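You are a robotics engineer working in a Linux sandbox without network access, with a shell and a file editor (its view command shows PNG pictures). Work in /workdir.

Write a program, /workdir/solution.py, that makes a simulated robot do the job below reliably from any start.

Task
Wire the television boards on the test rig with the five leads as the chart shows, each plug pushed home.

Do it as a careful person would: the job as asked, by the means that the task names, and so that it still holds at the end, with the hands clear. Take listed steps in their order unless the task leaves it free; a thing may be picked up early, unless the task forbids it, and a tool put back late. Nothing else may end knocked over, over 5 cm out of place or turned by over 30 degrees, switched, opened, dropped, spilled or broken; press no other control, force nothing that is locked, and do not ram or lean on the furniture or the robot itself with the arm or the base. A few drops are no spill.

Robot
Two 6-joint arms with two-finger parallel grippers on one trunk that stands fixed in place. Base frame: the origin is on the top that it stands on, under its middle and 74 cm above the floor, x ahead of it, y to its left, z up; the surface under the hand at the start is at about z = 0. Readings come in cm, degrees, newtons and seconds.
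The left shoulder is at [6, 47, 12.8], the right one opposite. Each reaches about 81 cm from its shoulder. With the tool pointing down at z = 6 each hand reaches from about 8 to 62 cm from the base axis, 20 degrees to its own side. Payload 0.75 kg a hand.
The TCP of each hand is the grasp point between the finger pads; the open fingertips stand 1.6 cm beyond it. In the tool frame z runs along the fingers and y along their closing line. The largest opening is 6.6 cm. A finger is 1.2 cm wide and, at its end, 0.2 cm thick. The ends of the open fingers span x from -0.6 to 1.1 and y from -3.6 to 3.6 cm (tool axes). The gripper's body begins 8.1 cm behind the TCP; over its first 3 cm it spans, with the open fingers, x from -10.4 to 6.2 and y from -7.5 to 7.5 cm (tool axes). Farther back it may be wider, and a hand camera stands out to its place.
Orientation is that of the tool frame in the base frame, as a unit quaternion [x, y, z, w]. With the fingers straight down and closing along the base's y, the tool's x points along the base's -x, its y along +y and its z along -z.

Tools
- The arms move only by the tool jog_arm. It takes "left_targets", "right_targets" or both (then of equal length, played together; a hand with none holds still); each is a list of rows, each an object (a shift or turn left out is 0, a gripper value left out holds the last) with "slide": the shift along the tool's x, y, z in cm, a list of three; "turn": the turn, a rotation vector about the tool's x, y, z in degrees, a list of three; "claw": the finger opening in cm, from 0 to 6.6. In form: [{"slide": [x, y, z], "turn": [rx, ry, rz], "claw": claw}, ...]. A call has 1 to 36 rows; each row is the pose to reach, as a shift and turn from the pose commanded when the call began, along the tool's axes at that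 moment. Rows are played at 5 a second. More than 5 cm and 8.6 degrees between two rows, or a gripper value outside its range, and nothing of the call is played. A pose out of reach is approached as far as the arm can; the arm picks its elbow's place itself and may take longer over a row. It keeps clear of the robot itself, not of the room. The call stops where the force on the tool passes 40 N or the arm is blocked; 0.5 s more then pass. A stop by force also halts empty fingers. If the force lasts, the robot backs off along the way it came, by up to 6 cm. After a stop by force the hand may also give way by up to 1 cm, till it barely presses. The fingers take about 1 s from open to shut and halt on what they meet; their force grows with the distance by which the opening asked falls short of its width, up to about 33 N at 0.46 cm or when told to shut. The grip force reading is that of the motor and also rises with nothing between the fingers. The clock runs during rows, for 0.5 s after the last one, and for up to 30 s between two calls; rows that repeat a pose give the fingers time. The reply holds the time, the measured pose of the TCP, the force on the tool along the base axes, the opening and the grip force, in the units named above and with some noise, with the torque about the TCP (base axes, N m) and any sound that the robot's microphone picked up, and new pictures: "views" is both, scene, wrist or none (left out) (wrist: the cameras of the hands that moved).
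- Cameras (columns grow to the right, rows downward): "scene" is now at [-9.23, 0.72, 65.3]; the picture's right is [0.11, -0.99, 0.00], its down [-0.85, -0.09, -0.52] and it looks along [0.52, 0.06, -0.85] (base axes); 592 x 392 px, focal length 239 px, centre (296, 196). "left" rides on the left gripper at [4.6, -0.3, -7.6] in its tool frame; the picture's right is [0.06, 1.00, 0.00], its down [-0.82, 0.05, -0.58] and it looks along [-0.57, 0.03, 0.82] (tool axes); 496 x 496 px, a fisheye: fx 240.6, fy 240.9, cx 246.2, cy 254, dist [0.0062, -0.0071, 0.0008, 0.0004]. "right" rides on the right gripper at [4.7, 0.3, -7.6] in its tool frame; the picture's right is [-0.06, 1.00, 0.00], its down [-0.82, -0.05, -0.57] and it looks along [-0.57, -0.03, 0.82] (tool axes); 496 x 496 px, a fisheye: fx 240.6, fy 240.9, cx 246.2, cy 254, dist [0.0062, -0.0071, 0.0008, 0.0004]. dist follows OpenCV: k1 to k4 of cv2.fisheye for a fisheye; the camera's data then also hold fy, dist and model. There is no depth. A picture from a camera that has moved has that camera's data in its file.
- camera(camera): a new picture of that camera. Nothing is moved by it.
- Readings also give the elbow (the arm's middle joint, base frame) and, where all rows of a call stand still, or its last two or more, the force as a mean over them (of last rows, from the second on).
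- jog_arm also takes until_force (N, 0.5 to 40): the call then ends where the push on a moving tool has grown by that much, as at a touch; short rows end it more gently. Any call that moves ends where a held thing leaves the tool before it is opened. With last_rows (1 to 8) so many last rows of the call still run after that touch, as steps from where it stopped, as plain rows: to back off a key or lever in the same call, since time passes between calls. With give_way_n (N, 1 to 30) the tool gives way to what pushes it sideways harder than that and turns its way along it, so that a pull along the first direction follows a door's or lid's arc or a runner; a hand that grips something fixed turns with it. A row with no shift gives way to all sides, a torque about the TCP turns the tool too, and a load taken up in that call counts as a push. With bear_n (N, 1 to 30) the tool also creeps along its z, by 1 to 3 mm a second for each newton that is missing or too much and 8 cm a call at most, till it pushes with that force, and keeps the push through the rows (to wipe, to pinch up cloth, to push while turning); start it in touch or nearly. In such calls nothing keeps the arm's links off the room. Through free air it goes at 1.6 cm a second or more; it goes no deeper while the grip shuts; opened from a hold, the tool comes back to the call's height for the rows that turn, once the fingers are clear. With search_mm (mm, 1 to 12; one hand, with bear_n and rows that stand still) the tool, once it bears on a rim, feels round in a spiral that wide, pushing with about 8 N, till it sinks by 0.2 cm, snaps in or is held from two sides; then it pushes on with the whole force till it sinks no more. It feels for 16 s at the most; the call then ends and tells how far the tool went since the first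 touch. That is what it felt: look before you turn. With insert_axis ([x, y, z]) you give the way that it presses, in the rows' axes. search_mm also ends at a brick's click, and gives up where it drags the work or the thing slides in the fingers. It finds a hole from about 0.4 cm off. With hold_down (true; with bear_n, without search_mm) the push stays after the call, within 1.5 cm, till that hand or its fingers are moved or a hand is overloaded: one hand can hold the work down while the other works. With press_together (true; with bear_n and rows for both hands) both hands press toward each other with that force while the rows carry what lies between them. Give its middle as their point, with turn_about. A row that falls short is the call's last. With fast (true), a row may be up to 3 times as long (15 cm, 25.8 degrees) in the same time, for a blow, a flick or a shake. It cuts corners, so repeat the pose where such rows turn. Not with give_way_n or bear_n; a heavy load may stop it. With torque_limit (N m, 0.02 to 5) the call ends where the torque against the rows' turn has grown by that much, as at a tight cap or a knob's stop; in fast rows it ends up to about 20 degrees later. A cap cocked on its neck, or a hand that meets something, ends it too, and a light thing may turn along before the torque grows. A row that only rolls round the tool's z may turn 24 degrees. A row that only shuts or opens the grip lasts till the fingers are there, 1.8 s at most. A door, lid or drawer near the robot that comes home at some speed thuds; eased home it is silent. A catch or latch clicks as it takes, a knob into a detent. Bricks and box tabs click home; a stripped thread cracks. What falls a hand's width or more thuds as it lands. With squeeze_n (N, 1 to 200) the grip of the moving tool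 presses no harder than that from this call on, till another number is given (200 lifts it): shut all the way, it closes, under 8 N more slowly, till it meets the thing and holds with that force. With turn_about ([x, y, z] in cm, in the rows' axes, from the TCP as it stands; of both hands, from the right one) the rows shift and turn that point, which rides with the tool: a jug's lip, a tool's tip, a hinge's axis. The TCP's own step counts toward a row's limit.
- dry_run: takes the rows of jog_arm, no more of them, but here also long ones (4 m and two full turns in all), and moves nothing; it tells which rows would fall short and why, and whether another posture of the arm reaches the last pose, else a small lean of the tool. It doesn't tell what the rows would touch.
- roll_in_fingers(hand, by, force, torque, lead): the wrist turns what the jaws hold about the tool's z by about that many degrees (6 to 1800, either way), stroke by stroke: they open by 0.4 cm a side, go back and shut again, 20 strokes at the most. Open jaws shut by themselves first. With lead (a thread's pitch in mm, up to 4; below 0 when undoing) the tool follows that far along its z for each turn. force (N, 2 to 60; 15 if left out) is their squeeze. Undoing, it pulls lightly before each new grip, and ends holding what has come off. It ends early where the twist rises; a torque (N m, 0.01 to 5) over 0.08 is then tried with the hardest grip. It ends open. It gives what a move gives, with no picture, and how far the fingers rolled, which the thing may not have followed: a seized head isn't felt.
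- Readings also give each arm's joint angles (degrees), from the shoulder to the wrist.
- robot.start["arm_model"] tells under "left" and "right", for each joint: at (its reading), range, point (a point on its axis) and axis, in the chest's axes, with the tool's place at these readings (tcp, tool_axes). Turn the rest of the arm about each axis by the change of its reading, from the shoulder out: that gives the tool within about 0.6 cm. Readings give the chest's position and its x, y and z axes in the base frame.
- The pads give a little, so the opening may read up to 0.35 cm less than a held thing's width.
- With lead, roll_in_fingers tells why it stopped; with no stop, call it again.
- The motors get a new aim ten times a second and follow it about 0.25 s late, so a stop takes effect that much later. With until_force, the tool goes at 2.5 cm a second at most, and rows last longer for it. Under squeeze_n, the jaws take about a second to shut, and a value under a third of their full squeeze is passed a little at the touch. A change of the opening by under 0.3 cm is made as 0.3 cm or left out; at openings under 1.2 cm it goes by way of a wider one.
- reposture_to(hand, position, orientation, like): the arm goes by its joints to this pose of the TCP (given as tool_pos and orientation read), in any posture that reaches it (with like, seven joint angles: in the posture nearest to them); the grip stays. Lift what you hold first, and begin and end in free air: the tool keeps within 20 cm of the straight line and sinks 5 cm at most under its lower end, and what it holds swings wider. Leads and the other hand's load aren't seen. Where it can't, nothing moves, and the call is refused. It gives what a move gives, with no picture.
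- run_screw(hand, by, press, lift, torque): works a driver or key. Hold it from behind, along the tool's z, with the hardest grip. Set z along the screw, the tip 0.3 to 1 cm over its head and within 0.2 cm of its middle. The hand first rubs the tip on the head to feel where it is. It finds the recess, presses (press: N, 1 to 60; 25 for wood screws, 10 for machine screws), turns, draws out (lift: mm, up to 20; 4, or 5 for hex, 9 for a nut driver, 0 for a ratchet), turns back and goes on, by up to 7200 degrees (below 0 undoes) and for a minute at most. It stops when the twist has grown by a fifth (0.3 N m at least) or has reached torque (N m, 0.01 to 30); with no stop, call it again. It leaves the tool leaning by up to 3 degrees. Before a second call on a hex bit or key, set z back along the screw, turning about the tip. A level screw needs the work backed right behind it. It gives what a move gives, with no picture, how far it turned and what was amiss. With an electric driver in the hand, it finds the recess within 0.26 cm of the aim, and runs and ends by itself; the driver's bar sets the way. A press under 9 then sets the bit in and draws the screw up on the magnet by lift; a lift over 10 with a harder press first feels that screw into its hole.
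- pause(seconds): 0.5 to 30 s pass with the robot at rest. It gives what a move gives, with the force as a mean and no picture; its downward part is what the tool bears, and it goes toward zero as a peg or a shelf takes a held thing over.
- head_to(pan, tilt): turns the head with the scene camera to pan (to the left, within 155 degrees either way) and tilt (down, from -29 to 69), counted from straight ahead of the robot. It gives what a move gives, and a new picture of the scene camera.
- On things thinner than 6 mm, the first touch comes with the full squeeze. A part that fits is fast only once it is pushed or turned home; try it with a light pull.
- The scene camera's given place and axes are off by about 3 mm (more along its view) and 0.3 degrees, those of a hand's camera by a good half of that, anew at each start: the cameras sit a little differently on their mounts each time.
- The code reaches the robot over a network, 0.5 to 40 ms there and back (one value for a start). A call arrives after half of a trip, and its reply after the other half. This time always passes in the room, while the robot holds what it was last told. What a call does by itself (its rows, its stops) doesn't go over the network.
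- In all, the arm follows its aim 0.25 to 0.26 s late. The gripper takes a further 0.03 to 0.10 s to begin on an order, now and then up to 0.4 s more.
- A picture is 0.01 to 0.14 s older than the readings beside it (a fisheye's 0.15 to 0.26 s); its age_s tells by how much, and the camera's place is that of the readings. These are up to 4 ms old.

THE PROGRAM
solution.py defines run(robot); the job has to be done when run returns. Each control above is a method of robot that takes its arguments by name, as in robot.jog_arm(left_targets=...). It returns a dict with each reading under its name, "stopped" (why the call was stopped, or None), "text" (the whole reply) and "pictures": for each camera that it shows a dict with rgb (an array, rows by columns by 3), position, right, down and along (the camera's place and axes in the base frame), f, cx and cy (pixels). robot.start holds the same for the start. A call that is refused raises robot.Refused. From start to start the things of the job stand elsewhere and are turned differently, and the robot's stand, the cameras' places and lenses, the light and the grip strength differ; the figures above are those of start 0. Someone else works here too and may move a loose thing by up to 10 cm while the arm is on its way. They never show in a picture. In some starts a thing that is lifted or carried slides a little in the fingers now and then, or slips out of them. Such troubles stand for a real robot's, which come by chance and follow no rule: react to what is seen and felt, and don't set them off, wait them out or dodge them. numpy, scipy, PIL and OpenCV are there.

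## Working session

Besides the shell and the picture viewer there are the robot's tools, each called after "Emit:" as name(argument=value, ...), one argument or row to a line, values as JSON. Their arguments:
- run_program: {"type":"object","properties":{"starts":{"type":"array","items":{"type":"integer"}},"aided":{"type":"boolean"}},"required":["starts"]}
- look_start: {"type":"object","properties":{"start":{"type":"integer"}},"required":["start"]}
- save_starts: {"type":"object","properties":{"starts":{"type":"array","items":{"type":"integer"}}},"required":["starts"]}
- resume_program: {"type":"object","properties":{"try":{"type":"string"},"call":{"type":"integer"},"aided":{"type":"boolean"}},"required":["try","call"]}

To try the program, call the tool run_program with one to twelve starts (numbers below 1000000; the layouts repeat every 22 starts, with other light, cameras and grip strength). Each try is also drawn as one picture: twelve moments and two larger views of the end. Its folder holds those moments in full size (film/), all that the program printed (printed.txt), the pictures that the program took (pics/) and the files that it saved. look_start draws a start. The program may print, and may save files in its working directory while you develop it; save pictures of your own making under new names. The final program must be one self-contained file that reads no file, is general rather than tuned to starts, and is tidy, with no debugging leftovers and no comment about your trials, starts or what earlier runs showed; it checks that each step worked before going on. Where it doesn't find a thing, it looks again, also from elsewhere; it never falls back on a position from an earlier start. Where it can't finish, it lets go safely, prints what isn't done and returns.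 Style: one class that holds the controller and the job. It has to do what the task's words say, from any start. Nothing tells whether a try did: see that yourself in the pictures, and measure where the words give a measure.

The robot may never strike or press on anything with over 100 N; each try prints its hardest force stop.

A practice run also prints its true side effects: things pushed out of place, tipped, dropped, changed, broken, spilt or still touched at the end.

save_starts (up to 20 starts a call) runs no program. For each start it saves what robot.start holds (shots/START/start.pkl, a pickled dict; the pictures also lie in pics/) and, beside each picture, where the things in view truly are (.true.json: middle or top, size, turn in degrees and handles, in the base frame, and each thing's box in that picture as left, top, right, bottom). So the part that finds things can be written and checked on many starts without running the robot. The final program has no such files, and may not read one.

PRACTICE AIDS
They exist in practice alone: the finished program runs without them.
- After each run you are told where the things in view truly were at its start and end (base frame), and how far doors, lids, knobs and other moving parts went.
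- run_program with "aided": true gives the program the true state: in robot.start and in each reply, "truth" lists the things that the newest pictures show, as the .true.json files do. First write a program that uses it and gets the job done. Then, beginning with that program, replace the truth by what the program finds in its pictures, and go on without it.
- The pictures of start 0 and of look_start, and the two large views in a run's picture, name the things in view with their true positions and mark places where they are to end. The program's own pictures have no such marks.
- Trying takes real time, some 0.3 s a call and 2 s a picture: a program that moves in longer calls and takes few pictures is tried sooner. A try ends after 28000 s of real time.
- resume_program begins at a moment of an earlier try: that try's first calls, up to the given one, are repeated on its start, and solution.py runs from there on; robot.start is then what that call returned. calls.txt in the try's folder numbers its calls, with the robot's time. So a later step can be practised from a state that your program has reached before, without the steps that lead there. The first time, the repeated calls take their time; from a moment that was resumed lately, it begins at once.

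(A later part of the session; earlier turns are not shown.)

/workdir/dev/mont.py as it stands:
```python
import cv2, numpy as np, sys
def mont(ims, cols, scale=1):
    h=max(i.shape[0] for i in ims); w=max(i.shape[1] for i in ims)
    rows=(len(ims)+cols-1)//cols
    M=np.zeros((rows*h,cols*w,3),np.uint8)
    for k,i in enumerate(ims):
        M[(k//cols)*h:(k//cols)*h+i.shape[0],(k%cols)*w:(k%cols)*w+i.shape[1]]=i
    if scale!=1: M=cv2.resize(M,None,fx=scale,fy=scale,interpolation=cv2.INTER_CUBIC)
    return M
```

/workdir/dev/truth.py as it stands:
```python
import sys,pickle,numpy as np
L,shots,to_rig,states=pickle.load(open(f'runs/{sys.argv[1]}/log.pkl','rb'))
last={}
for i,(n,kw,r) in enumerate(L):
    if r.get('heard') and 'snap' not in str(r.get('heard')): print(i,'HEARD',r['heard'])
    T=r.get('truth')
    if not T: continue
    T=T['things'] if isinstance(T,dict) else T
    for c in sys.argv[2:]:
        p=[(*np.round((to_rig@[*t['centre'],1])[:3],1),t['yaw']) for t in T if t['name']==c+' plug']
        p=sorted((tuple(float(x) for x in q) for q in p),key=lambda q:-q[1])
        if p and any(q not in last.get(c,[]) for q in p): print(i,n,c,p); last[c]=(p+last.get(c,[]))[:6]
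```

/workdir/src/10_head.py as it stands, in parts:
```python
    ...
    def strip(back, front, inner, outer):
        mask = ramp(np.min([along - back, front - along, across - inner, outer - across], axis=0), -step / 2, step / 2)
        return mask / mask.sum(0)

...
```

```bash
cd /workdir && grep -v '^$' runs/013_start14/printed.txt | awk '{n=substr($0,2,4)+0; if(n>=152&&n<=238)print}' | sed 's/  */ /g' | cut -c1-200; ls runs/013_start14 | sed -n 1,200p | tr '\n' ' '
```

```text
[152] > set_down right [-10.35 -16.2 2.31] yaw -51.4 roll 3.5 pitch -25.7
[153] < set_down True
[154] shut 0.0 1.29 32.8 F [-0.3, -0.4, 1.1] at [-10.2 -16.16 2.18]
[154] < pick True
[154] > carry right yellow [-4.4 -2.61 4.43] yaw -0.0 roll 0.0 pitch 0.0 6.2
[156] < carry True
[156] > insert right yellow 5
[157] move F [-2.45, -2.8, 0.25] tip [-1.43 -0.17 -0.1 ] 
[158] rig right ok 138 0.98 [-0.01 0.09 0.05] [ 0.3 0.23 -0.03] at [-3.27 -2.69 4.93]
[158] held ok 16 0.89 d [-0.03 -0.01 -0.09] [-0.07 3.39 0.44] toe [ 0.41 -0. -0.28] tilt 18 w 1.29
[159] move F [-0.02, -0.21, 0.89] tip [-0.53 -0.01 -0.04] 
[160] rig right ok 135 0.98 [ 0.03 -0.02 0.02] [ 0. 0.07 -0.02] at [-2.36 -2.63 5.05]
[161] move F [-5.96, -4.35, 0.63] tip [-0.36 0.03 -0.01] 
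[162] move [0. 0. 0.] F [-6.27, -4.44, 0.33] tip [-0.36 0.13 -0.05] 
[163] move [0. 0. 0.] F [-6.98, -4.98, 0.68] tip [-0.36 0.16 -0.07] 
[164] move [0. 0. 0.] F [-5.66, -4.59, -2.08] tip [-0.36 0.16 -0.02] 
[165] move [0. 0. 0.] F [-2.91, -0.77, 1.87] tip [-0.37 0.16 -0.06] 
[166] move [0. 0. 0.] F [-3.15, -1.45, -0.91] tip [-0.36 0.16 -0.07] 
[167] move [0. 0. 0.] F [-6.83, -4.86, 0.2] tip [-0.36 0.16 -0.07] 
[168] move [0. 0. 0.] F [-3.16, -0.46, 1.18] tip [-0.34 0.17 -0.13] 
[168] > press right 5 [0, 0]
[169] move [ 5. 0. -0.01] F [-2.05, 4.81, -2.05] tip [-0.34 0.14 -0.11] 
[170] move [ 9. 0. -0.02] F [-5.59, 4.82, -2.94] tip [-0.36 0.1 -0.08] 
[171] move [13. 0. -0.03] F [-9.0, 4.46, -4.14] tip [-0.35 0.06 -0.04] 
[172] move [17. 0. -0.03] F [-13.99, 3.87, -4.83] tip [-0.34 0.03 -0.08] 
[173] move [21. 0. -0.04] F [-21.66, -0.68, -4.32] tip [-0.34 0. -0.09] 
[174] move F [-0.72, 0.49, 0.34] tip [-0.37 0.16 -0.13] 
[174] < press FAILED
[175] move F [3.05, 3.6, -1.42] tip [-1.26 0.04 -0.14] 
[176] rig right ok 151 0.96 [ 0. 0.03 -0.02] [0.08 0.16 0.01] at [-3.12 -2.54 4.9 ]
[176] held ok 15 0.88 d [ 0.05 -0. -0.01] [ 0.09 2.06 -0.14] toe [ 0.37 -0. -0.25] tilt 20 w 1.29
[177] move F [0.46, 0.04, 1.72] tip [-0.48 0.13 -0.11] 
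[178] move F [2.47, 3.08, -1.3] tip [-0.49 -0.01 -0.11] 
[179] rig right ok 138 0.98 [0. 0.01 0.01] [ 0.05 0.05 -0.01] at [-2.44 -2.6 4.97]
[180] move F [-5.88, -4.59, 0.78] tip [-0.31 0.12 -0.09] 
[181] move [0. 0. 0.] F [-5.81, -3.81, 0.47] tip [-0.31 0.12 -0.09] 
[182] move [0. 0. 0.] F [-4.99, -3.71, -0.08] tip [-0.32 0.14 -0.1 ] 
[183] move [0. 0. 0.] F [-5.61, -4.38, -0.15] tip [-0.31 0.15 -0.1 ] 
[184] move [0. 0. 0.] F [-5.89, -4.15, 0.06] tip [-0.31 0.17 -0.1 ] 
[185] move [0. 0. 0.] F [-5.87, -3.82, 0.36] tip [-0.32 0.17 -0.14] 
[186] move [0. 0. 0.] F [-5.56, -3.37, 0.21] tip [-0.32 0.18 -0.14] 
[187] move [0. 0. 0.] F [-4.26, -2.4, -0.04] tip [-0.32 0.18 -0.13] 
[187] > press right 5 [0, -0.1]
[188] move [ 5. 0. -0.03] F [-1.99, 4.2, -1.99] tip [-0.31 0.16 -0.11] 
[189] move [ 9. 0. -0.05] F [-6.78, 2.53, -3.66] tip [-0.3 0.04 -0.04] 
[190] move [13. 0. -0.07] F [-16.05, -2.21, 0.57] tip [-0.3 0.02 -0.05] 
[191] move [17. 0. -0.09] F [-22.3, -4.73, 0.56] tip [-0.29 0. -0.05] 
[192] move [21. 0. -0.11] F [-26.89, -6.67, 1.25] tip [-0.28 -0.02 -0.05] 
[193] move F [-0.6, -0.12, -1.07] tip [-0.33 0.05 -0.07] 
[193] < press FAILED
[194] move F [2.9, 3.63, -1.14] tip [-1.39 0.17 0.09] 
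[195] rig right ok 165 0.95 [-0.01 0.04 0.02] [ 0.03 0.18 -0.04] at [-3.36 -2.41 5.18]
[195] held ok 15 0.88 d [ 0.02 0. -0.01] [-0.05 0.22 -0.11] toe [ 0.35 -0. -0.24] tilt 21 w 1.29
[196] move F [-2.91, -3.36, 0.53] tip [-0.43 0.02 0.13] 
[197] move F [0.45, 0.34, 1.57] tip [-0.5 -0. 0.01] 
[198] rig right ok 142 0.97 [ 0.02 -0.03 0.01] [-0.01 -0.05 -0.01] at [-2.46 -2.63 5.1 ]
[199] move F [-6.58, -4.48, 0.97] tip [-0.28 0.26 -0.14] 
[200] move [0. 0. 0.] F [-0.42, 2.45, -1.9] tip [-0.28 0.26 -0.11] 
[201] move [0. 0. 0.] F [1.15, 4.02, -1.39] tip [-0.28 0.25 -0.09] 
[202] move [0. 0. 0.] F [1.17, 3.59, -1.7] tip [-0.28 0.24 -0.08] 
[203] move [0. 0. 0.] F [1.13, 3.58, -1.65] tip [-0.28 0.23 -0.06] 
[204] move [0. 0. 0.] F [-0.55, 1.93, -1.28] tip [-0.28 0.23 -0.05] 
[205] move [0. 0. 0.] F [-3.76, -0.95, 0.46] tip [-0.28 0.28 -0.05] 
[206] move [0. 0. 0.] F [-1.82, 1.09, -0.13] tip [-0.28 0.29 -0.05] 
[206] > press right 5 [0.1, 0]
[207] move [ 5. 0. -0.04] F [-3.03, 2.74, -2.56] tip [-0.28 0.24 -0.01] 
[208] move [ 9. 0. -0.07] F [-7.1, 3.2, -3.86] tip [-0.28 0.21 0. ] 
[209] move [13. 0. -0.11] F [-9.88, 4.29, -4.5] tip [-0.29 0.19 0.02] 
[210] move [17. 0. -0.14] F [-11.1, 6.88, -3.66] tip [-0.28 0.15 0.04] 
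[211] move [21. 0. -0.17] F [-23.05, -0.96, -3.44] tip [-0.25 0.12 0.02] 
[212] move F [0.02, 0.6, -1.3] tip [-0.27 0.15 0.05] 
[212] < press FAILED
[213] move F [3.15, 3.87, -1.29] tip [-1.41 -0.08 0.22] 
[214] move F [0.03, 0.38, 0.67] tip [-1.45 -0.12 -0.01] 
[215] rig right ok 161 0.95 [-0.01 0.03 0. ] [ 0.09 0.12 -0.04] at [-3.44 -2.69 5.07]
[215] held ok 15 0.88 d [ 0.03 -0. -0.01] [ 0. -0.69 -0.07] toe [ 0.32 -0. -0.24] tilt 20 w 1.29
[216] move F [-2.2, -2.94, 0.17] tip [-0.52 -0.2 -0.1 ] 
[217] move F [-2.28, -3.26, 0.25] tip [-0.48 -0.07 -0.05] 
[218] rig right ok 140 0.97 [0. 0. 0.02] [-0.01 -0.05 0.08] at [-2.47 -2.67 5.06]
[219] move F [-3.97, -3.81, 0.06] tip [-0.21 0.13 0.04] 
[220] move [0. 0. 0.] F [-3.67, -2.17, 4.0] tip [-0.21 0.12 0.03] 
[221] move [0. 0. 0.] F [-4.78, -3.84, 5.17] tip [-0.21 0.12 0.03] 
[222] move [0. 0. 0.] F [-3.05, -0.92, 4.83] tip [-0.21 0.13 0.03] 
[223] move [0. 0. 0.] F [-2.9, -0.48, 4.51] tip [-0.21 0.13 0.03] 
[224] move [0. 0. 0.] F [-2.88, -0.7, 4.64] tip [-0.21 0.13 0.02] 
[225] move [0. 0. 0.] F [-2.87, -1.09, 2.0] tip [-0.21 0.12 0.03] 
[226] move [0. 0. 0.] F [-2.27, -0.46, 4.48] tip [-0.21 0.13 0.02] 
[226] > press right 5 [-0.1, 0]
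[227] move [ 5. 0. -0.06] F [-3.38, 2.22, -1.04] tip [-0.21 0.09 0.15] 
[228] move [ 9. 0. -0.1] F [-8.33, -0.86, 1.32] tip [-0.11 0.02 0.14] 
[229] move [13. 0. -0.15] F [-13.67, -2.59, 2.95] tip [-0.02 -0.02 0.12] 
[230] move [17. 0. -0.2] F [-19.24, -4.46, 3.04] tip [ 0.47 -0.09 0.14] snap
[231] move F [0.87, 1.05, -1.78] tip [ 0.43 -0.02 0.15] 
[231] < press True
[231] < insert True
[232] grip 2.5 2.5 0.1 F [0.6, 1.6, 0.0] at [-1.56 -2.62 5.25]
[234] rig right ok 338 0.99 [ 0.03 -0.02 0.01] [ 0.02 0.24 -0.06] at [-2.92 -2.4 9.12]
[234] > inspect [5] right
[234] seated 5 home 34 1.0 [-0.02 -0.01 0.01] yaw 0.3 roll 0.2 pitch 1.0
[234] > advance yellow
[234] > survey yellow [-20.4]
calls.txt d010_survey.jpg d013_survey.jpg d016_pick.jpg d019_pick.jpg d033_survey.jpg d036_survey.jpg d039_pick.jpg d042_pick.jpg d054_survey.jpg d057_pick.jpg d060_pick.jpg d067_insert.jpg d069_insert.jpg d079_plug_in.jpg d084_survey.jpg d087_survey.jpg d090_pick.jpg d093_pick.jpg d105_survey.jpg d109_pick.jpg d113_pick.jpg d121_insert.jpg d124_insert.jpg d139_plug_in.jpg d144_survey.jpg d148_pick.jpg d151_pick.jpg d158_insert.jpg d160_insert.jpg d176_insert.jpg d179_insert.jpg d195_insert.jpg d198_insert.jpg d215_insert.jpg d218_insert.jpg d234_plug_in.jpg d239_survey.jpg d243_pick.jpg d247_pick.jpg d254_insert.jpg d257_insert.jpg d269_plug_in.jpg d274_survey.jpg d277_survey.jpg d280_pick.jpg d283_pick.jpg d291_insert.jpg d294_insert.jpg d310_plug_in.jpg d315_survey.jpg d319_pick.jpg d322_pick.jpg d330_insert.jpg d339_survey.jpg d342_pick.jpg d346_pick.jpg d356_insert.jpg d358_insert.jpg d368_plug_in.jpg d374_survey.jpg d377_pick.jpg d380_pick.jpg d392_insert.jpg d394_insert.jpg d410_plug_in.jpg d416_survey.jpg d419_pick.jpg d424_pick.jpg d432_insert.jpg d434_insert.jpg d446_plug_in.jpg d452_survey.jpg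 d455_pick.jpg d458_pick.jpg d466_insert.jpg d468_insert.jpg d478_plug_in.jpg d483_survey.jpg d487_pick.jpg d491_pick.jpg d501_insert.jpg d503_insert.jpg d516_plug_in.jpg d521_inspect.jpg d526_inspect.jpg d532_inspect.jpg d537_inspect.jpg d542_inspect.jpg film film.png log.pkl pics printed.txt solution.py 
```

```bash
cd /workdir && cat dev/show.py; python dev/show.py runs/013_start14 3 246,246,746,746 1.0 148 151 158 160 179 218; python dev/truth.py 013_start14 yellow 2>&1 | sed -n 1,80p | cut -c1-200
```

```text
import sys,glob; sys.path.insert(0,'dev')
from mont import *
d=sys.argv[1]; cols=int(sys.argv[2]); crop=[int(x) for x in sys.argv[3].split(',')]; sc=float(sys.argv[4])
ims=[]
for k in sys.argv[5:]:
    for f in sorted(glob.glob(f'{d}/d{k}_*.jpg'),key=lambda f:'rig' in f)[:1]:
        im=cv2.imread(f)[crop[1]:crop[3],crop[0]:crop[2]].copy(); im=cv2.resize(im,None,fx=sc,fy=sc,interpolation=cv2.INTER_AREA if sc<1 else cv2.INTER_CUBIC)
        cv2.putText(im,f.split('/')[-1][:-4],(4,16),0,0.55,(0,255,255),1,cv2.LINE_AA); ims.append(im)
cv2.imwrite('dev/v/a.png',mont(ims,cols))
0 start yellow [(-10.0, -12.5, 0.5, -89.0), (-9.8, -24.0, 0.5, -89.0)]
46 jog_arm yellow [(-10.8, -12.4, 1.9, -89.0), (-9.8, -24.0, 0.5, -89.0)]
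47 jog_arm yellow [(-9.9, -19.3, 0.7, -105.0), (-10.0, -24.0, 0.5, -81.0)]
48 jog_arm yellow [(-10.0, -19.4, 0.5, -111.0), (-10.0, -24.0, 0.5, -80.0)]
63 jog_arm yellow [(-10.0, -19.3, 0.5, -111.0), (-10.0, -24.0, 0.5, -80.0)]
64 jog_arm yellow [(-10.8, -19.3, 3.8, -115.0), (-10.0, -24.0, 0.5, -79.0)]
65 jog_arm yellow [(-11.0, -17.0, 2.7, -106.0), (-10.0, -24.0, 0.5, -79.0)]
66 jog_arm yellow [(-9.7, -17.1, 2.2, -106.0), (-10.0, -24.0, 0.5, -79.0)]
68 jog_arm yellow [(-8.9, -16.9, 2.2, -105.0), (-10.0, -24.0, 0.5, -79.0)]
70 jog_arm yellow [(-8.5, -16.9, 2.3, -106.0), (-10.0, -24.0, 0.5, -79.0)]
71 jog_arm yellow [(-8.4, -16.8, 2.3, -105.0), (-10.0, -24.0, 0.5, -79.0)]
73 jog_arm yellow [(-8.3, -16.8, 2.3, -105.0), (-10.0, -24.0, 0.5, -79.0)]
74 jog_arm yellow [(-8.2, -16.8, 2.3, -105.0), (-10.0, -24.0, 0.5, -79.0)]
75 jog_arm yellow [(-7.8, -16.9, 2.2, -106.0), (-10.0, -24.0, 0.5, -79.0)]
96 jog_arm yellow [(-7.8, -16.9, 1.9, -105.0), (-10.0, -24.0, 0.5, -79.0)]
97 jog_arm yellow [(-8.3, -16.6, 1.9, -105.0), (-10.0, -24.0, 0.5, -79.0)]
98 jog_arm yellow [(-8.4, -18.5, 1.2, -105.0), (-10.0, -24.0, 0.5, -84.0)]
99 jog_arm yellow [(-8.8, -18.1, 1.2, -115.0), (-10.0, -24.0, 0.5, -85.0)]
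100 jog_arm yellow [(-8.9, -18.1, 1.2, -116.0), (-10.0, -24.0, 0.5, -85.0)]
117 jog_arm yellow [(-9.2, -17.4, 1.1, -117.0), (-10.0, -24.0, 0.5, -85.0)]
118 jog_arm yellow [(-9.2, -17.2, 1.2, -117.0), (-9.9, -24.1, 0.5, -86.0)]
119 jog_arm yellow [(-9.5, -17.2, 1.2, -127.0), (-9.9, -24.1, 0.5, -93.0)]
120 jog_arm yellow [(-9.6, -17.1, 1.2, -128.0), (-10.0, -24.1, 0.5, -94.0)]
122 jog_arm yellow [(-9.8, -17.1, 1.2, -133.0), (-10.0, -24.1, 0.5, -98.0)]
123 jog_arm yellow [(-9.8, -17.0, 1.2, -133.0), (-10.0, -24.1, 0.5, -98.0)]
125 jog_arm yellow [(-9.9, -17.1, 1.2, -136.0), (-10.0, -24.1, 0.5, -100.0)]
127 jog_arm yellow [(-9.8, -17.0, 1.2, -136.0), (-10.0, -24.1, 0.5, -100.0)]
128 jog_arm yellow [(-9.8, -17.1, 1.2, -136.0), (-10.0, -24.1, 0.5, -100.0)]
131 jog_arm yellow [(-9.9, -17.1, 1.2, -136.0), (-10.0, -24.1, 0.5, -101.0)]
132 jog_arm yellow [(-9.9, -17.1, 1.2, -138.0), (-10.0, -24.1, 0.5, -102.0)]
133 jog_arm yellow [(-9.9, -17.1, 1.2, -139.0), (-10.0, -24.1, 0.5, -102.0)]
134 jog_arm yellow [(-10.0, -17.0, 1.2, -139.0), (-10.0, -24.1, 0.5, -103.0)]
135 jog_arm yellow [(-10.0, -16.9, 1.2, -141.0), (-10.0, -24.1, 0.5, -104.0)]
153 jog_arm yellow [(-9.2, -16.7, 0.9, -132.0), (-10.0, -24.1, 0.5, -104.0)]
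154 jog_arm yellow [(-9.7, -17.1, 0.7, -141.0), (-10.0, -24.1, 0.5, -104.0)]
155 jog_arm yellow [(-10.6, -17.3, 5.5, -141.0), (-10.1, -24.1, 0.6, -111.0)]
156 jog_arm yellow [(-4.1, -2.9, 4.2, -90.0), (-9.9, -24.1, 0.5, -129.0)]
157 jog_arm yellow [(-2.8, -2.9, 3.5, -90.0), (-9.9, -24.1, 0.5, -129.0)]
159 jog_arm yellow [(-1.8, -2.8, 3.7, -90.0), (-9.9, -24.1, 0.5, -130.0)]
161 jog_arm yellow [(-1.7, -2.7, 3.7, -90.0), (-9.9, -24.1, 0.5, -130.0)]
162 jog_arm yellow [(-1.7, -2.7, 3.6, -90.0), (-9.9, -24.1, 0.5, -130.0)]
163 jog_arm yellow [(-1.7, -2.6, 3.6, -90.0), (-9.9, -24.1, 0.5, -130.0)]
164 jog_arm yellow [(-1.7, -2.6, 3.7, -90.0), (-9.9, -24.1, 0.5, -130.0)]
165 jog_arm yellow [(-1.7, -2.6, 3.6, -91.0), (-9.9, -24.1, 0.5, -130.0)]
171 jog_arm yellow [(-1.7, -2.7, 3.6, -90.0), (-9.9, -24.1, 0.5, -131.0)]
173 jog_arm yellow [(-1.6, -2.7, 3.6, -90.0), (-9.9, -24.1, 0.5, -131.0)]
174 jog_arm yellow [(-1.7, -2.6, 3.6, -90.0), (-9.9, -24.1, 0.5, -131.0)]
175 jog_arm yellow [(-2.5, -2.7, 3.5, -90.0), (-9.6, -24.5, 0.5, -128.0)]
177 jog_arm yellow [(-1.8, -2.7, 3.7, -90.0), (-9.5, -24.6, 0.5, -132.0)]
178 jog_arm yellow [(-1.8, -2.8, 3.7, -90.0), (-9.4, -24.7, 0.5, -133.0)]
180 jog_arm yellow [(-1.7, -2.7, 3.7, -90.0), (-9.3, -24.8, 0.5, -133.0)]
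183 jog_arm yellow [(-1.7, -2.6, 3.7, -90.0), (-9.3, -24.8, 0.5, -133.0)]
193 jog_arm yellow [(-1.7, -2.7, 3.7, -90.0), (-9.3, -24.8, 0.5, -134.0)]
194 jog_arm yellow [(-2.7, -2.6, 3.8, -90.0), (-8.4, -25.7, 0.5, -130.0)]
196 jog_arm yellow [(-1.8, -2.8, 3.9, -90.0), (-7.9, -26.1, 0.5, -137.0)]
197 jog_arm yellow [(-1.8, -2.8, 3.8, -90.0), (-7.8, -26.1, 0.5, -138.0)]
199 jog_arm yellow [(-1.7, -2.5, 3.6, -90.0), (-7.7, -26.2, 0.5, -141.0)]
201 jog_arm yellow [(-1.7, -2.5, 3.7, -90.0), (-7.7, -26.2, 0.5, -141.0)]
202 jog_arm yellow [(-1.7, -2.6, 3.7, -90.0), (-7.7, -26.2, 0.5, -141.0)]
209 jog_arm yellow [(-1.7, -2.5, 3.8, -90.0), (-7.7, -26.2, 0.5, -141.0)]
211 jog_arm yellow [(-1.7, -2.6, 3.8, -90.0), (-7.7, -26.2, 0.5, -141.0)]
212 jog_arm yellow [(-1.6, -2.6, 3.8, -90.0), (-7.7, -26.2, 0.5, -142.0)]
213 jog_arm yellow [(-2.8, -2.9, 3.9, -90.0), (-7.0, -26.6, 0.5, -142.0)]
214 jog_arm yellow [(-2.8, -2.9, 3.7, -90.0), (-6.9, -26.7, 0.5, -142.0)]
216 jog_arm yellow [(-1.9, -3.0, 3.7, -90.0), (-6.8, -26.7, 0.5, -142.0)]
217 jog_arm yellow [(-1.9, -2.9, 3.7, -90.0), (-6.8, -26.6, 0.5, -143.0)]
219 jog_arm yellow [(-1.6, -2.7, 3.8, -90.0), (-6.8, -26.4, 0.5, -145.0)]
227 jog_arm yellow [(-1.6, -2.7, 3.9, -90.0), (-6.7, -26.4, 0.5, -145.0)]
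228 jog_arm yellow [(-1.5, -2.7, 3.9, -90.0), (-6.7, -26.3, 0.5, -145.0)]
229 jog_arm yellow [(-1.4, -2.8, 3.9, -90.0), (-6.7, -26.3, 0.5, -145.0)]
230 jog_arm yellow [(-1.0, -2.8, 3.9, -90.0), (-6.7, -25.9, 0.5, -146.0)]
250 jog_arm yellow [(-1.0, -2.8, 3.9, -90.0), (-7.0, -26.1, 0.5, -147.0)]
251 jog_arm yellow [(-1.0, -2.8, 3.9, -90.0), (-8.2, -26.3, 6.2, -147.0)]
252 jog_arm yellow [(-1.0, -2.8, 3.9, -90.0), (-4.5, -20.5, 4.5, -91.0)]
253 jog_arm yellow [(-1.0, -2.8, 3.9, -90.0), (-3.2, -20.5, 3.8, -91.0)]
255 jog_arm yellow [(-1.0, -2.8, 3.9, -90.0), (-2.3, -20.5, 3.9, -91.0)]
256 jog_arm yellow [(-1.0, -2.8, 3.9, -90.0), (-2.2, -20.5, 4.0, -90.0)]
258 jog_arm yellow [(-1.0, -2.8, 3.9, -90.0), (-1.8, -20.6, 3.9, -91.0)]
259 jog_arm yellow [(-1.0, -2.8, 3.9, -90.0), (-1.7, -20.5, 4.0, -91.0)]
262 jog_arm yellow [(-1.0, -2.8, 3.9, -90.0), (-1.6, -20.6, 4.0, -90.0)]
```

View /workdir/dev/v/a.png

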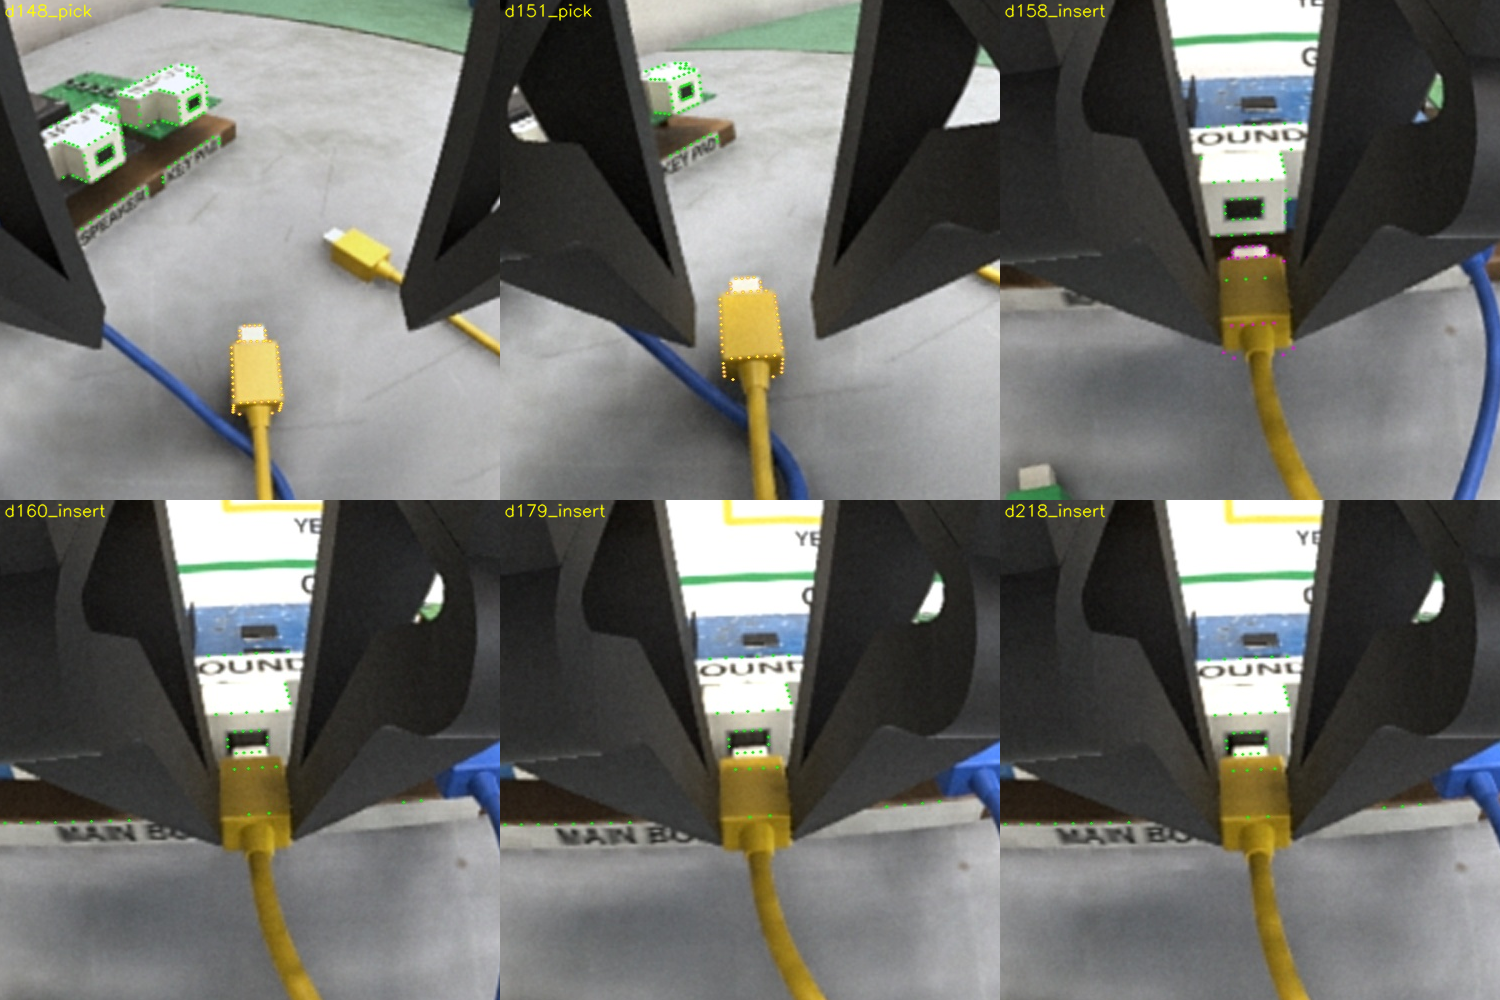

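```bash
cd /workdir && cat > dev/ins.py <<'E'
import sys,re
for d in sys.argv[1:]:
    print('==',d)
    L=[re.sub(' +',' ',l.strip()) for l in open(f'runs/{d}/printed.txt') if l.strip()]
    cur=None
    for l in L:
        if '> insert' in l: cur=l.split('> insert')[1]; out=f"{l[:5]}{cur:18s}"; continue
        if cur is None: continue
        m=re.search(r'move (\[[^\]]*\])? ?F \[([^\]]*)\] tip \[([^\]]*)\](.*)',l)
        if 'held' in l:
            h=re.search(r'held (\w+) (\d+) .* toe \[([^\]]*)\] tilt (-?\d+)',l); t=h[3].split(); out+=f" <{h[1]} n{h[2]} toe {t[0]},{t[2]} t{h[4]}>"
        if m:
            t=[float(x) for x in m[3].split()]
            if t[0]>-0.45 and (m[1] or 'P' not in out[-60:].split('>')[-1]): out+=f" {t[0]:.2f}"+('*' if 'snap' in m[4] else '')
        if '> press' in l: out+=f" ({t[1]:.2f},{t[2]:.2f}) P"
        if '< press FAILED' in l: out+=' FAIL\n      '
        if '< insert' in l: print(out); cur=None
E
python dev/ins.py 012_start0 012_start11 013_start0 013_start3 013_start14
```

```text
== 012_start0
[ 45] right blue 6      <ok n25 toe 0.3,0.01 t14> -0.08 0.02 (0.04,-0.01) P 0.11 0.16 0.33 0.40 0.72*
[250] right yellow 5    <BAD n22 toe 0.1,0.58 t20>
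[275] right yellow 5    <ok n20 toe 0.38,0.06 t15> -0.07 -0.00 (0.06,-0.01) P 0.09 0.14 0.34 0.68*
[307] right yellow 8    <ok n18 toe 0.23,-0.03 t13> -0.09 -0.04 (0.05,0.04) P 0.07 0.16 0.20 0.24 0.67*
[341] right green 9     <ok n20 toe 0.36,-0.07 t14> -0.11 -0.08 -0.02 (0.08,-0.01) P 0.01 0.05 0.18 0.32 0.73*
[381] left green 4      <ok n23 toe 0.21,0.29 t15> -0.34 -0.04 -0.05 -0.04 -0.03 -0.03 -0.02 0.01 (-0.05,0.01) P 0.04 0.09 0.17 0.29 0.63*
[421] left black 3      <ok n27 toe 0.47,0.22 t16> -0.12 -0.10 -0.04 (-0.04,-0.01) P 0.05 0.09 0.09 0.11 0.26 0.72*
[455] left black 2      <ok n26 toe 0.24,0.25 t15> -0.12 -0.10 -0.01 -0.03 (-0.01,0.01) P 0.05 0.10 0.13 0.22 0.67*
[491] left red 1        <ok n23 toe 0.31,0.2 t14> -0.06 -0.01 -0.00 0.03 (-0.04,0.03) P 0.06 0.14 0.28 0.69*
[526] left red 0        <ok n21 toe 0.19,0.1 t16> 0.05 0.05 0.05 0.05 0.06 (-0.08,-0.01) P 0.07 0.11 0.21 0.58*
== 012_start11
[151] right blue 6      <ok n23 toe 0.15,-0. t16> -0.39 0.01 0.07 0.07 (0.09,-0.05) P 0.12 0.22 0.30 0.76*
[186] right blue 7      <ok n24 toe 0.25,0.07 t15> -0.06 -0.01 (0.00,-0.03) P 0.12 0.20 0.30 0.71*
[224] right yellow 5    <ok n20 toe 0.41,0.06 t16> -0.44 -0.07 -0.02 -0.01 -0.01 0.03 0.03 -0.01 -0.02 (-0.09,-0.06) P 0.03 0.15 0.33 0.69*
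[264] right yellow 8    <ok n20 toe 0.27,0.04 t13> -0.03 -0.03 -0.06 -0.06 -0.11 (0.01,-0.05) P -0.11 0.03 0.23 0.36 0.71*
[309] right green 9     <ok n21 toe 0.45,0.06 t14> -0.41 -0.39 0.00 0.05 0.05 0.05 0.06 (-0.08,0.04) P 0.12 0.21 0.24 0.27 0.38 0.73*
[438] left green 4      <BAD n27 toe 0.3,-0.12 t-9>
[461] left green 4      <ok n25 toe 0.35,0.1 t16> 0.00 0.04 0.06 0.06 (-0.03,0.06) P 0.16 0.23 0.29 0.44 0.77*
[498] left black 3      <ok n23 toe 0.29,-0.05 t15> -0.36 -0.36 -0.03 0.07 (-0.01,0.03) P 0.17 0.22 0.33 0.76*
[533] left black 2      <ok n25 toe 0.14,0.12 t14> -0.10 -0.09 0.00 (-0.04,-0.00) P 0.09 0.20 0.34 0.77*Traceback (most recent call last):
  File "/workdir/dev/ins.py", line 11, in <module>
    h=re.search(r'held (\w+) (\d+) .* toe \[([^\]]*)\] tilt (-?\d+)',l); t=h[3].split(); out+=f" <{h[1]} n{h[2]} toe {t[0]},{t[2]} t{h[4]}>"
                                                                           ~^^^
TypeError: 'NoneType' object is not subscriptable
```

```bash
cd /workdir && sed -i "s/if 'held' in l:/if re.search('held .* toe',l):/" dev/ins.py; python dev/ins.py 013_start0 013_start3 013_start14; grep -v '^$' runs/013_start14/printed.txt | awk '{n=substr($0,2,4)+0; if(n>=315&&n<=340)print}' | sed 's/  */ /g' | cut -c1-200;  python dev/show.py runs/013_start14 3 146,146,846,946 0.7 315 319 322 330 339 342
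```

```text
== 013_start0
[ 47] right blue 6      <ok n24 toe 0.23,-0.07 t14> -0.05 0.00 (-0.01,-0.01) P 0.11 0.20 0.28 0.37 0.71*
[ 79] right blue 7      <ok n22 toe 0.11,-0.09 t15> -0.08 -0.00 (-0.02,-0.04) P 0.08 0.14 0.23 0.39 0.71*
[116] right yellow 5    <ok n21 toe 0.32,-0.45 t3> -0.07 -0.02 (0.06,-0.00) P 0.06 0.12 0.20 0.32 0.66*
[149] right yellow 8    <ok n17 toe 0.21,-0.14 t17> -0.10 -0.05 (-0.03,-0.01) P 0.01 0.13 0.21 0.32 0.66*
[186] right green 9     <ok n19 toe 0.31,-0.14 t14> -0.39 -0.09 -0.05 -0.00 (0.09,0.03) P 0.04 0.09 0.21 0.29 0.65*
[223] left green 4      <ok n22 toe 0.16,0.17 t14> -0.41 -0.09 -0.05 (-0.01,0.01) P 0.02 0.15 0.20 0.30 0.69*
[258] left black 3      <ok n20 toe 0.11,0.17 t15> -0.43 -0.13 -0.12 -0.07 -0.03 (0.02,-0.03) P 0.04 0.10 0.14 0.25 0.69*
[293] left black 2      <ok n25 toe 0.17,0.2 t16> -0.43 -0.09 -0.07 -0.01 0.00 (-0.03,-0.05) P 0.02 0.12 0.16 0.32 0.71*
[327] left red 1        <ok n23 toe 0.29,0.17 t14> -0.08 -0.04 -0.02 (-0.07,0.02) P 0.07 0.14 0.25 0.35 0.68*
[361] left red 0        <ok n20 toe 0.12,0.1 t16> -0.14 -0.10 -0.05 -0.04 (-0.02,-0.01) P -0.00 0.05 0.14 0.25 0.60*
== 013_start3
[ 47] right blue 6      <ok n23 toe 0.21,-0.01 t14> -0.06 0.02 0.02 0.02 0.02 0.02 (-0.05,-0.06) P 0.06 0.16 0.27 0.44 0.80*
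[ 83] right blue 7      <ok n23 toe 0.24,-0.07 t15> -0.05 -0.01 (0.05,-0.00) P 0.09 0.19 0.30 0.73*
[118] right yellow 5    <BAD n22 toe 0.22,-0.07 t-5>
[144] right yellow 5    <ok n16 toe 0.27,-0.11 t14> -0.13 -0.13 -0.12 -0.12 -0.11 -0.11 -0.11 -0.13 (0.05,0.01) P 0.03 0.10 0.21 0.30 0.67*
[184] right yellow 8    <ok n18 toe 0.33,-0.09 t16> -0.02 0.03 (0.04,-0.05) P 0.05 0.17 0.29 0.42 0.78*
[219] right green 9     <ok n20 toe 0.34,-0.07 t15> -0.10 -0.01 (0.07,0.03) P 0.04 0.09 0.23 0.31 0.69*
[254] left green 4      <ok n17 toe 0.37,0.01 t14> -0.07 0.02 (-0.00,-0.00) P 0.13 0.20 0.31 0.77*
== 013_start14
[ 65] right blue 7      <ok n23 toe 0.28,-0.05 t15> -0.05 0.05 (0.00,-0.01) P 0.07 0.13 0.24 0.77*
[118] right blue 6      <ok n24 toe 0.38,-0.08 t18> -0.40 -0.08 -0.05 -0.08 -0.07 -0.09 (-0.05,-0.06) P -0.09 -0.04 0.18 0.27 0.40 0.77*
[156] right yellow 5    <ok n16 toe 0.41,-0.28 t18> -0.36 -0.36 -0.36 -0.36 -0.37 -0.36 -0.36 -0.34 (0.17,-0.13) P -0.34 -0.36 -0.35 -0.34 -0.34 FAIL
       <ok n15 toe 0.37,-0.25 t20> -0.31 -0.31 -0.32 -0.31 -0.31 -0.32 -0.32 -0.32 (0.18,-0.13) P -0.31 -0.30 -0.30 -0.29 -0.28 FAIL
       <ok n15 toe 0.35,-0.24 t21> -0.43 -0.28 -0.28 -0.28 -0.28 -0.28 -0.28 -0.28 -0.28 (0.29,-0.05) P -0.28 -0.28 -0.29 -0.28 -0.25 FAIL
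       <ok n15 toe 0.32,-0.24 t20> -0.21 -0.21 -0.21 -0.21 -0.21 -0.21 -0.21 -0.21 (0.13,0.02) P -0.21 -0.11 -0.02 0.47*
[252] right yellow 8    <ok n19 toe 0.34,-0.11 t14> -0.15 -0.02 -0.03 (-0.05,-0.02) P -0.00 0.10 0.26 0.38 0.72*
[289] right green 9     <ok n18 toe 0.32,-0.09 t14> 0.00 0.01 0.01 0.02 0.03 0.04 0.05 0.05 (0.09,0.02) P 0.08 0.21 0.34 0.67*
[328] right green 4     <BAD n23 toe 0.3,-0.02 t-8>
[354] right green 4     <ok n19 toe 0.41,-0.08 t16> -0.09 -0.05 (0.00,-0.03) P 0.02 0.16 0.27 0.72*
[388] left black 3      <ok n25 toe -0.16,0.01 t15> -0.07 -0.03 -0.03 0.02 0.07 0.07 0.08 (-0.06,0.03) P 0.18 0.25 0.28 0.47 0.79*
[430] left black 2      <ok n21 toe 0.22,-0.02 t13> -0.40 -0.08 -0.01 (0.06,-0.05) P 0.08 0.08 0.08 0.10 0.37 0.77*
[464] left red 1        <ok n17 toe 0.12,-0.04 t15> -0.09 -0.02 (-0.05,0.00) P 0.07 0.14 0.23 0.70*
[498] left red 0        <ok n17 toe 0.18,-0.1 t15> -0.12 -0.10 -0.06 (0.04,-0.02) P 0.04 0.07 0.14 0.18 0.21 0.69*
[315] rig right ok 265 0.94 [ 0.11 -0.04 0.26] [ 0.36 0.28 -0.37] at [-6.66 7.55 18.67]
[315] spot green 1.59 48 0.96 [-7.91 -0.52 0.46] yaw 38.8 roll -8.2 pitch 0.7
[315] spot black 1.57 46 0.96 [-5.69 22.62 0.45] yaw 18.1 roll 0.7 pitch 0.8
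[315] < survey ['[-7.92 -0.51 0.5 ] yaw 38.8 roll 0.0 pitch 0.0']
[315] > plug_in green [-7.92 -0.51 0.5 ] yaw 38.8 roll 0.0 pitch 0.0 4
[316] plan right tilt 15 slack 20.1 11.0 crowd 0.0
[316] > pick right green [-7.92 -0.51 0.5 ] yaw 38.8 roll 0.0 pitch 0.0
[319] rig right ok 282 0.96 [-0.07 0.09 0.1 ] [0.19 0.76 0.15] at [-9.14 -1.37 7.32]
[319] spot green 1.59 44 1.0 [-8.01 -0.43 0.5 ] yaw 38.0 roll 0.1 pitch -0.3
[319] again ok [-8.01 -0.43 0.5 ] yaw 38.0 roll 0.1 pitch -0.3
[320] grip 2.5 2.46 0.0 F [1.4, 1.9, -0.8] at [-9.05 -1.31 7.4 ]
[322] rig right ok 128 0.98 [-0.02 0.07 0.02] [0.12 0.1 0.04] at [-8.55 -0.85 4.09]
[322] spot green 1.58 42 1.0 [-8.01 -0.43 0.53] yaw 38.4 roll 0.8 pitch -0.2
[322] again ok [-8.01 -0.43 0.53] yaw 38.4 roll 0.8 pitch -0.2
[324] > set_down right [-8.15 -0.54 1.95] yaw 38.4 roll 0.0 pitch -15.0
[325] < set_down True
[326] shut 0.0 1.29 32.9 F [-2.4, -2.8, 2.0] at [-8.17 -0.43 2. ]
[326] < pick True
[326] > carry right green [-4.4 2.61 4.43] yaw -0.0 roll 0.0 pitch 0.0 6.2
[328] < carry True
[328] > insert right green 4
[329] move F [-2.46, -3.45, 0.01] tip [-1.28 -0.09 0.07] 
[330] rig right ok 134 0.97 [-0.02 0.06 0.04] [-0. 0.18 -0.04] at [-3.08 2.58 5.41]
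[330] held BAD 23 0.88 d [ 0.12 -0.01 -0.18] [ -0.21 -23.54 0.54] toe [ 0.3 -0.01 -0.02] tilt -8 w 1.29
[330] < insert FAILED
[330] > lay_down right green [-8. 2.58 0.5 ] yaw -0.0 roll 0.0 pitch 0.0
[330] > carry right green [-8. 2.58 0.8 ] yaw -0.0 roll 0.0 pitch 0.0 3.8
[332] < carry True
[333] grip 2.5 2.5 0.0 F [-1.3, -1.6, 0.4] at [-7.47 2.7 2.37]
[334] > advance green
[334] > survey green [2.6]
[339] rig right ok 327 0.94 [ 0.15 -0.1 0.11] [ 0.15 0.33 -0.08] at [-5.91 0.96 18.45]
[339] spot green 1.59 37 0.92 [-8.19 2.59 0.55] yaw 45.6 roll -0.7 pitch 1.0
[339] < survey ['[-8.18 2.59 0.5 ] yaw 45.6 roll 0.0 pitch 0.0']
[339] > plug_in green [-8.18 2.59 0.5 ] yaw 45.6 roll 0.0 pitch 0.0 4
[340] plan right tilt 15 slack 17.9 11.1 crowd 0.0
[340] > pick right green [-8.18 2.59 0.5 ] yaw 45.6 roll 0.0 pitch 0.0
```

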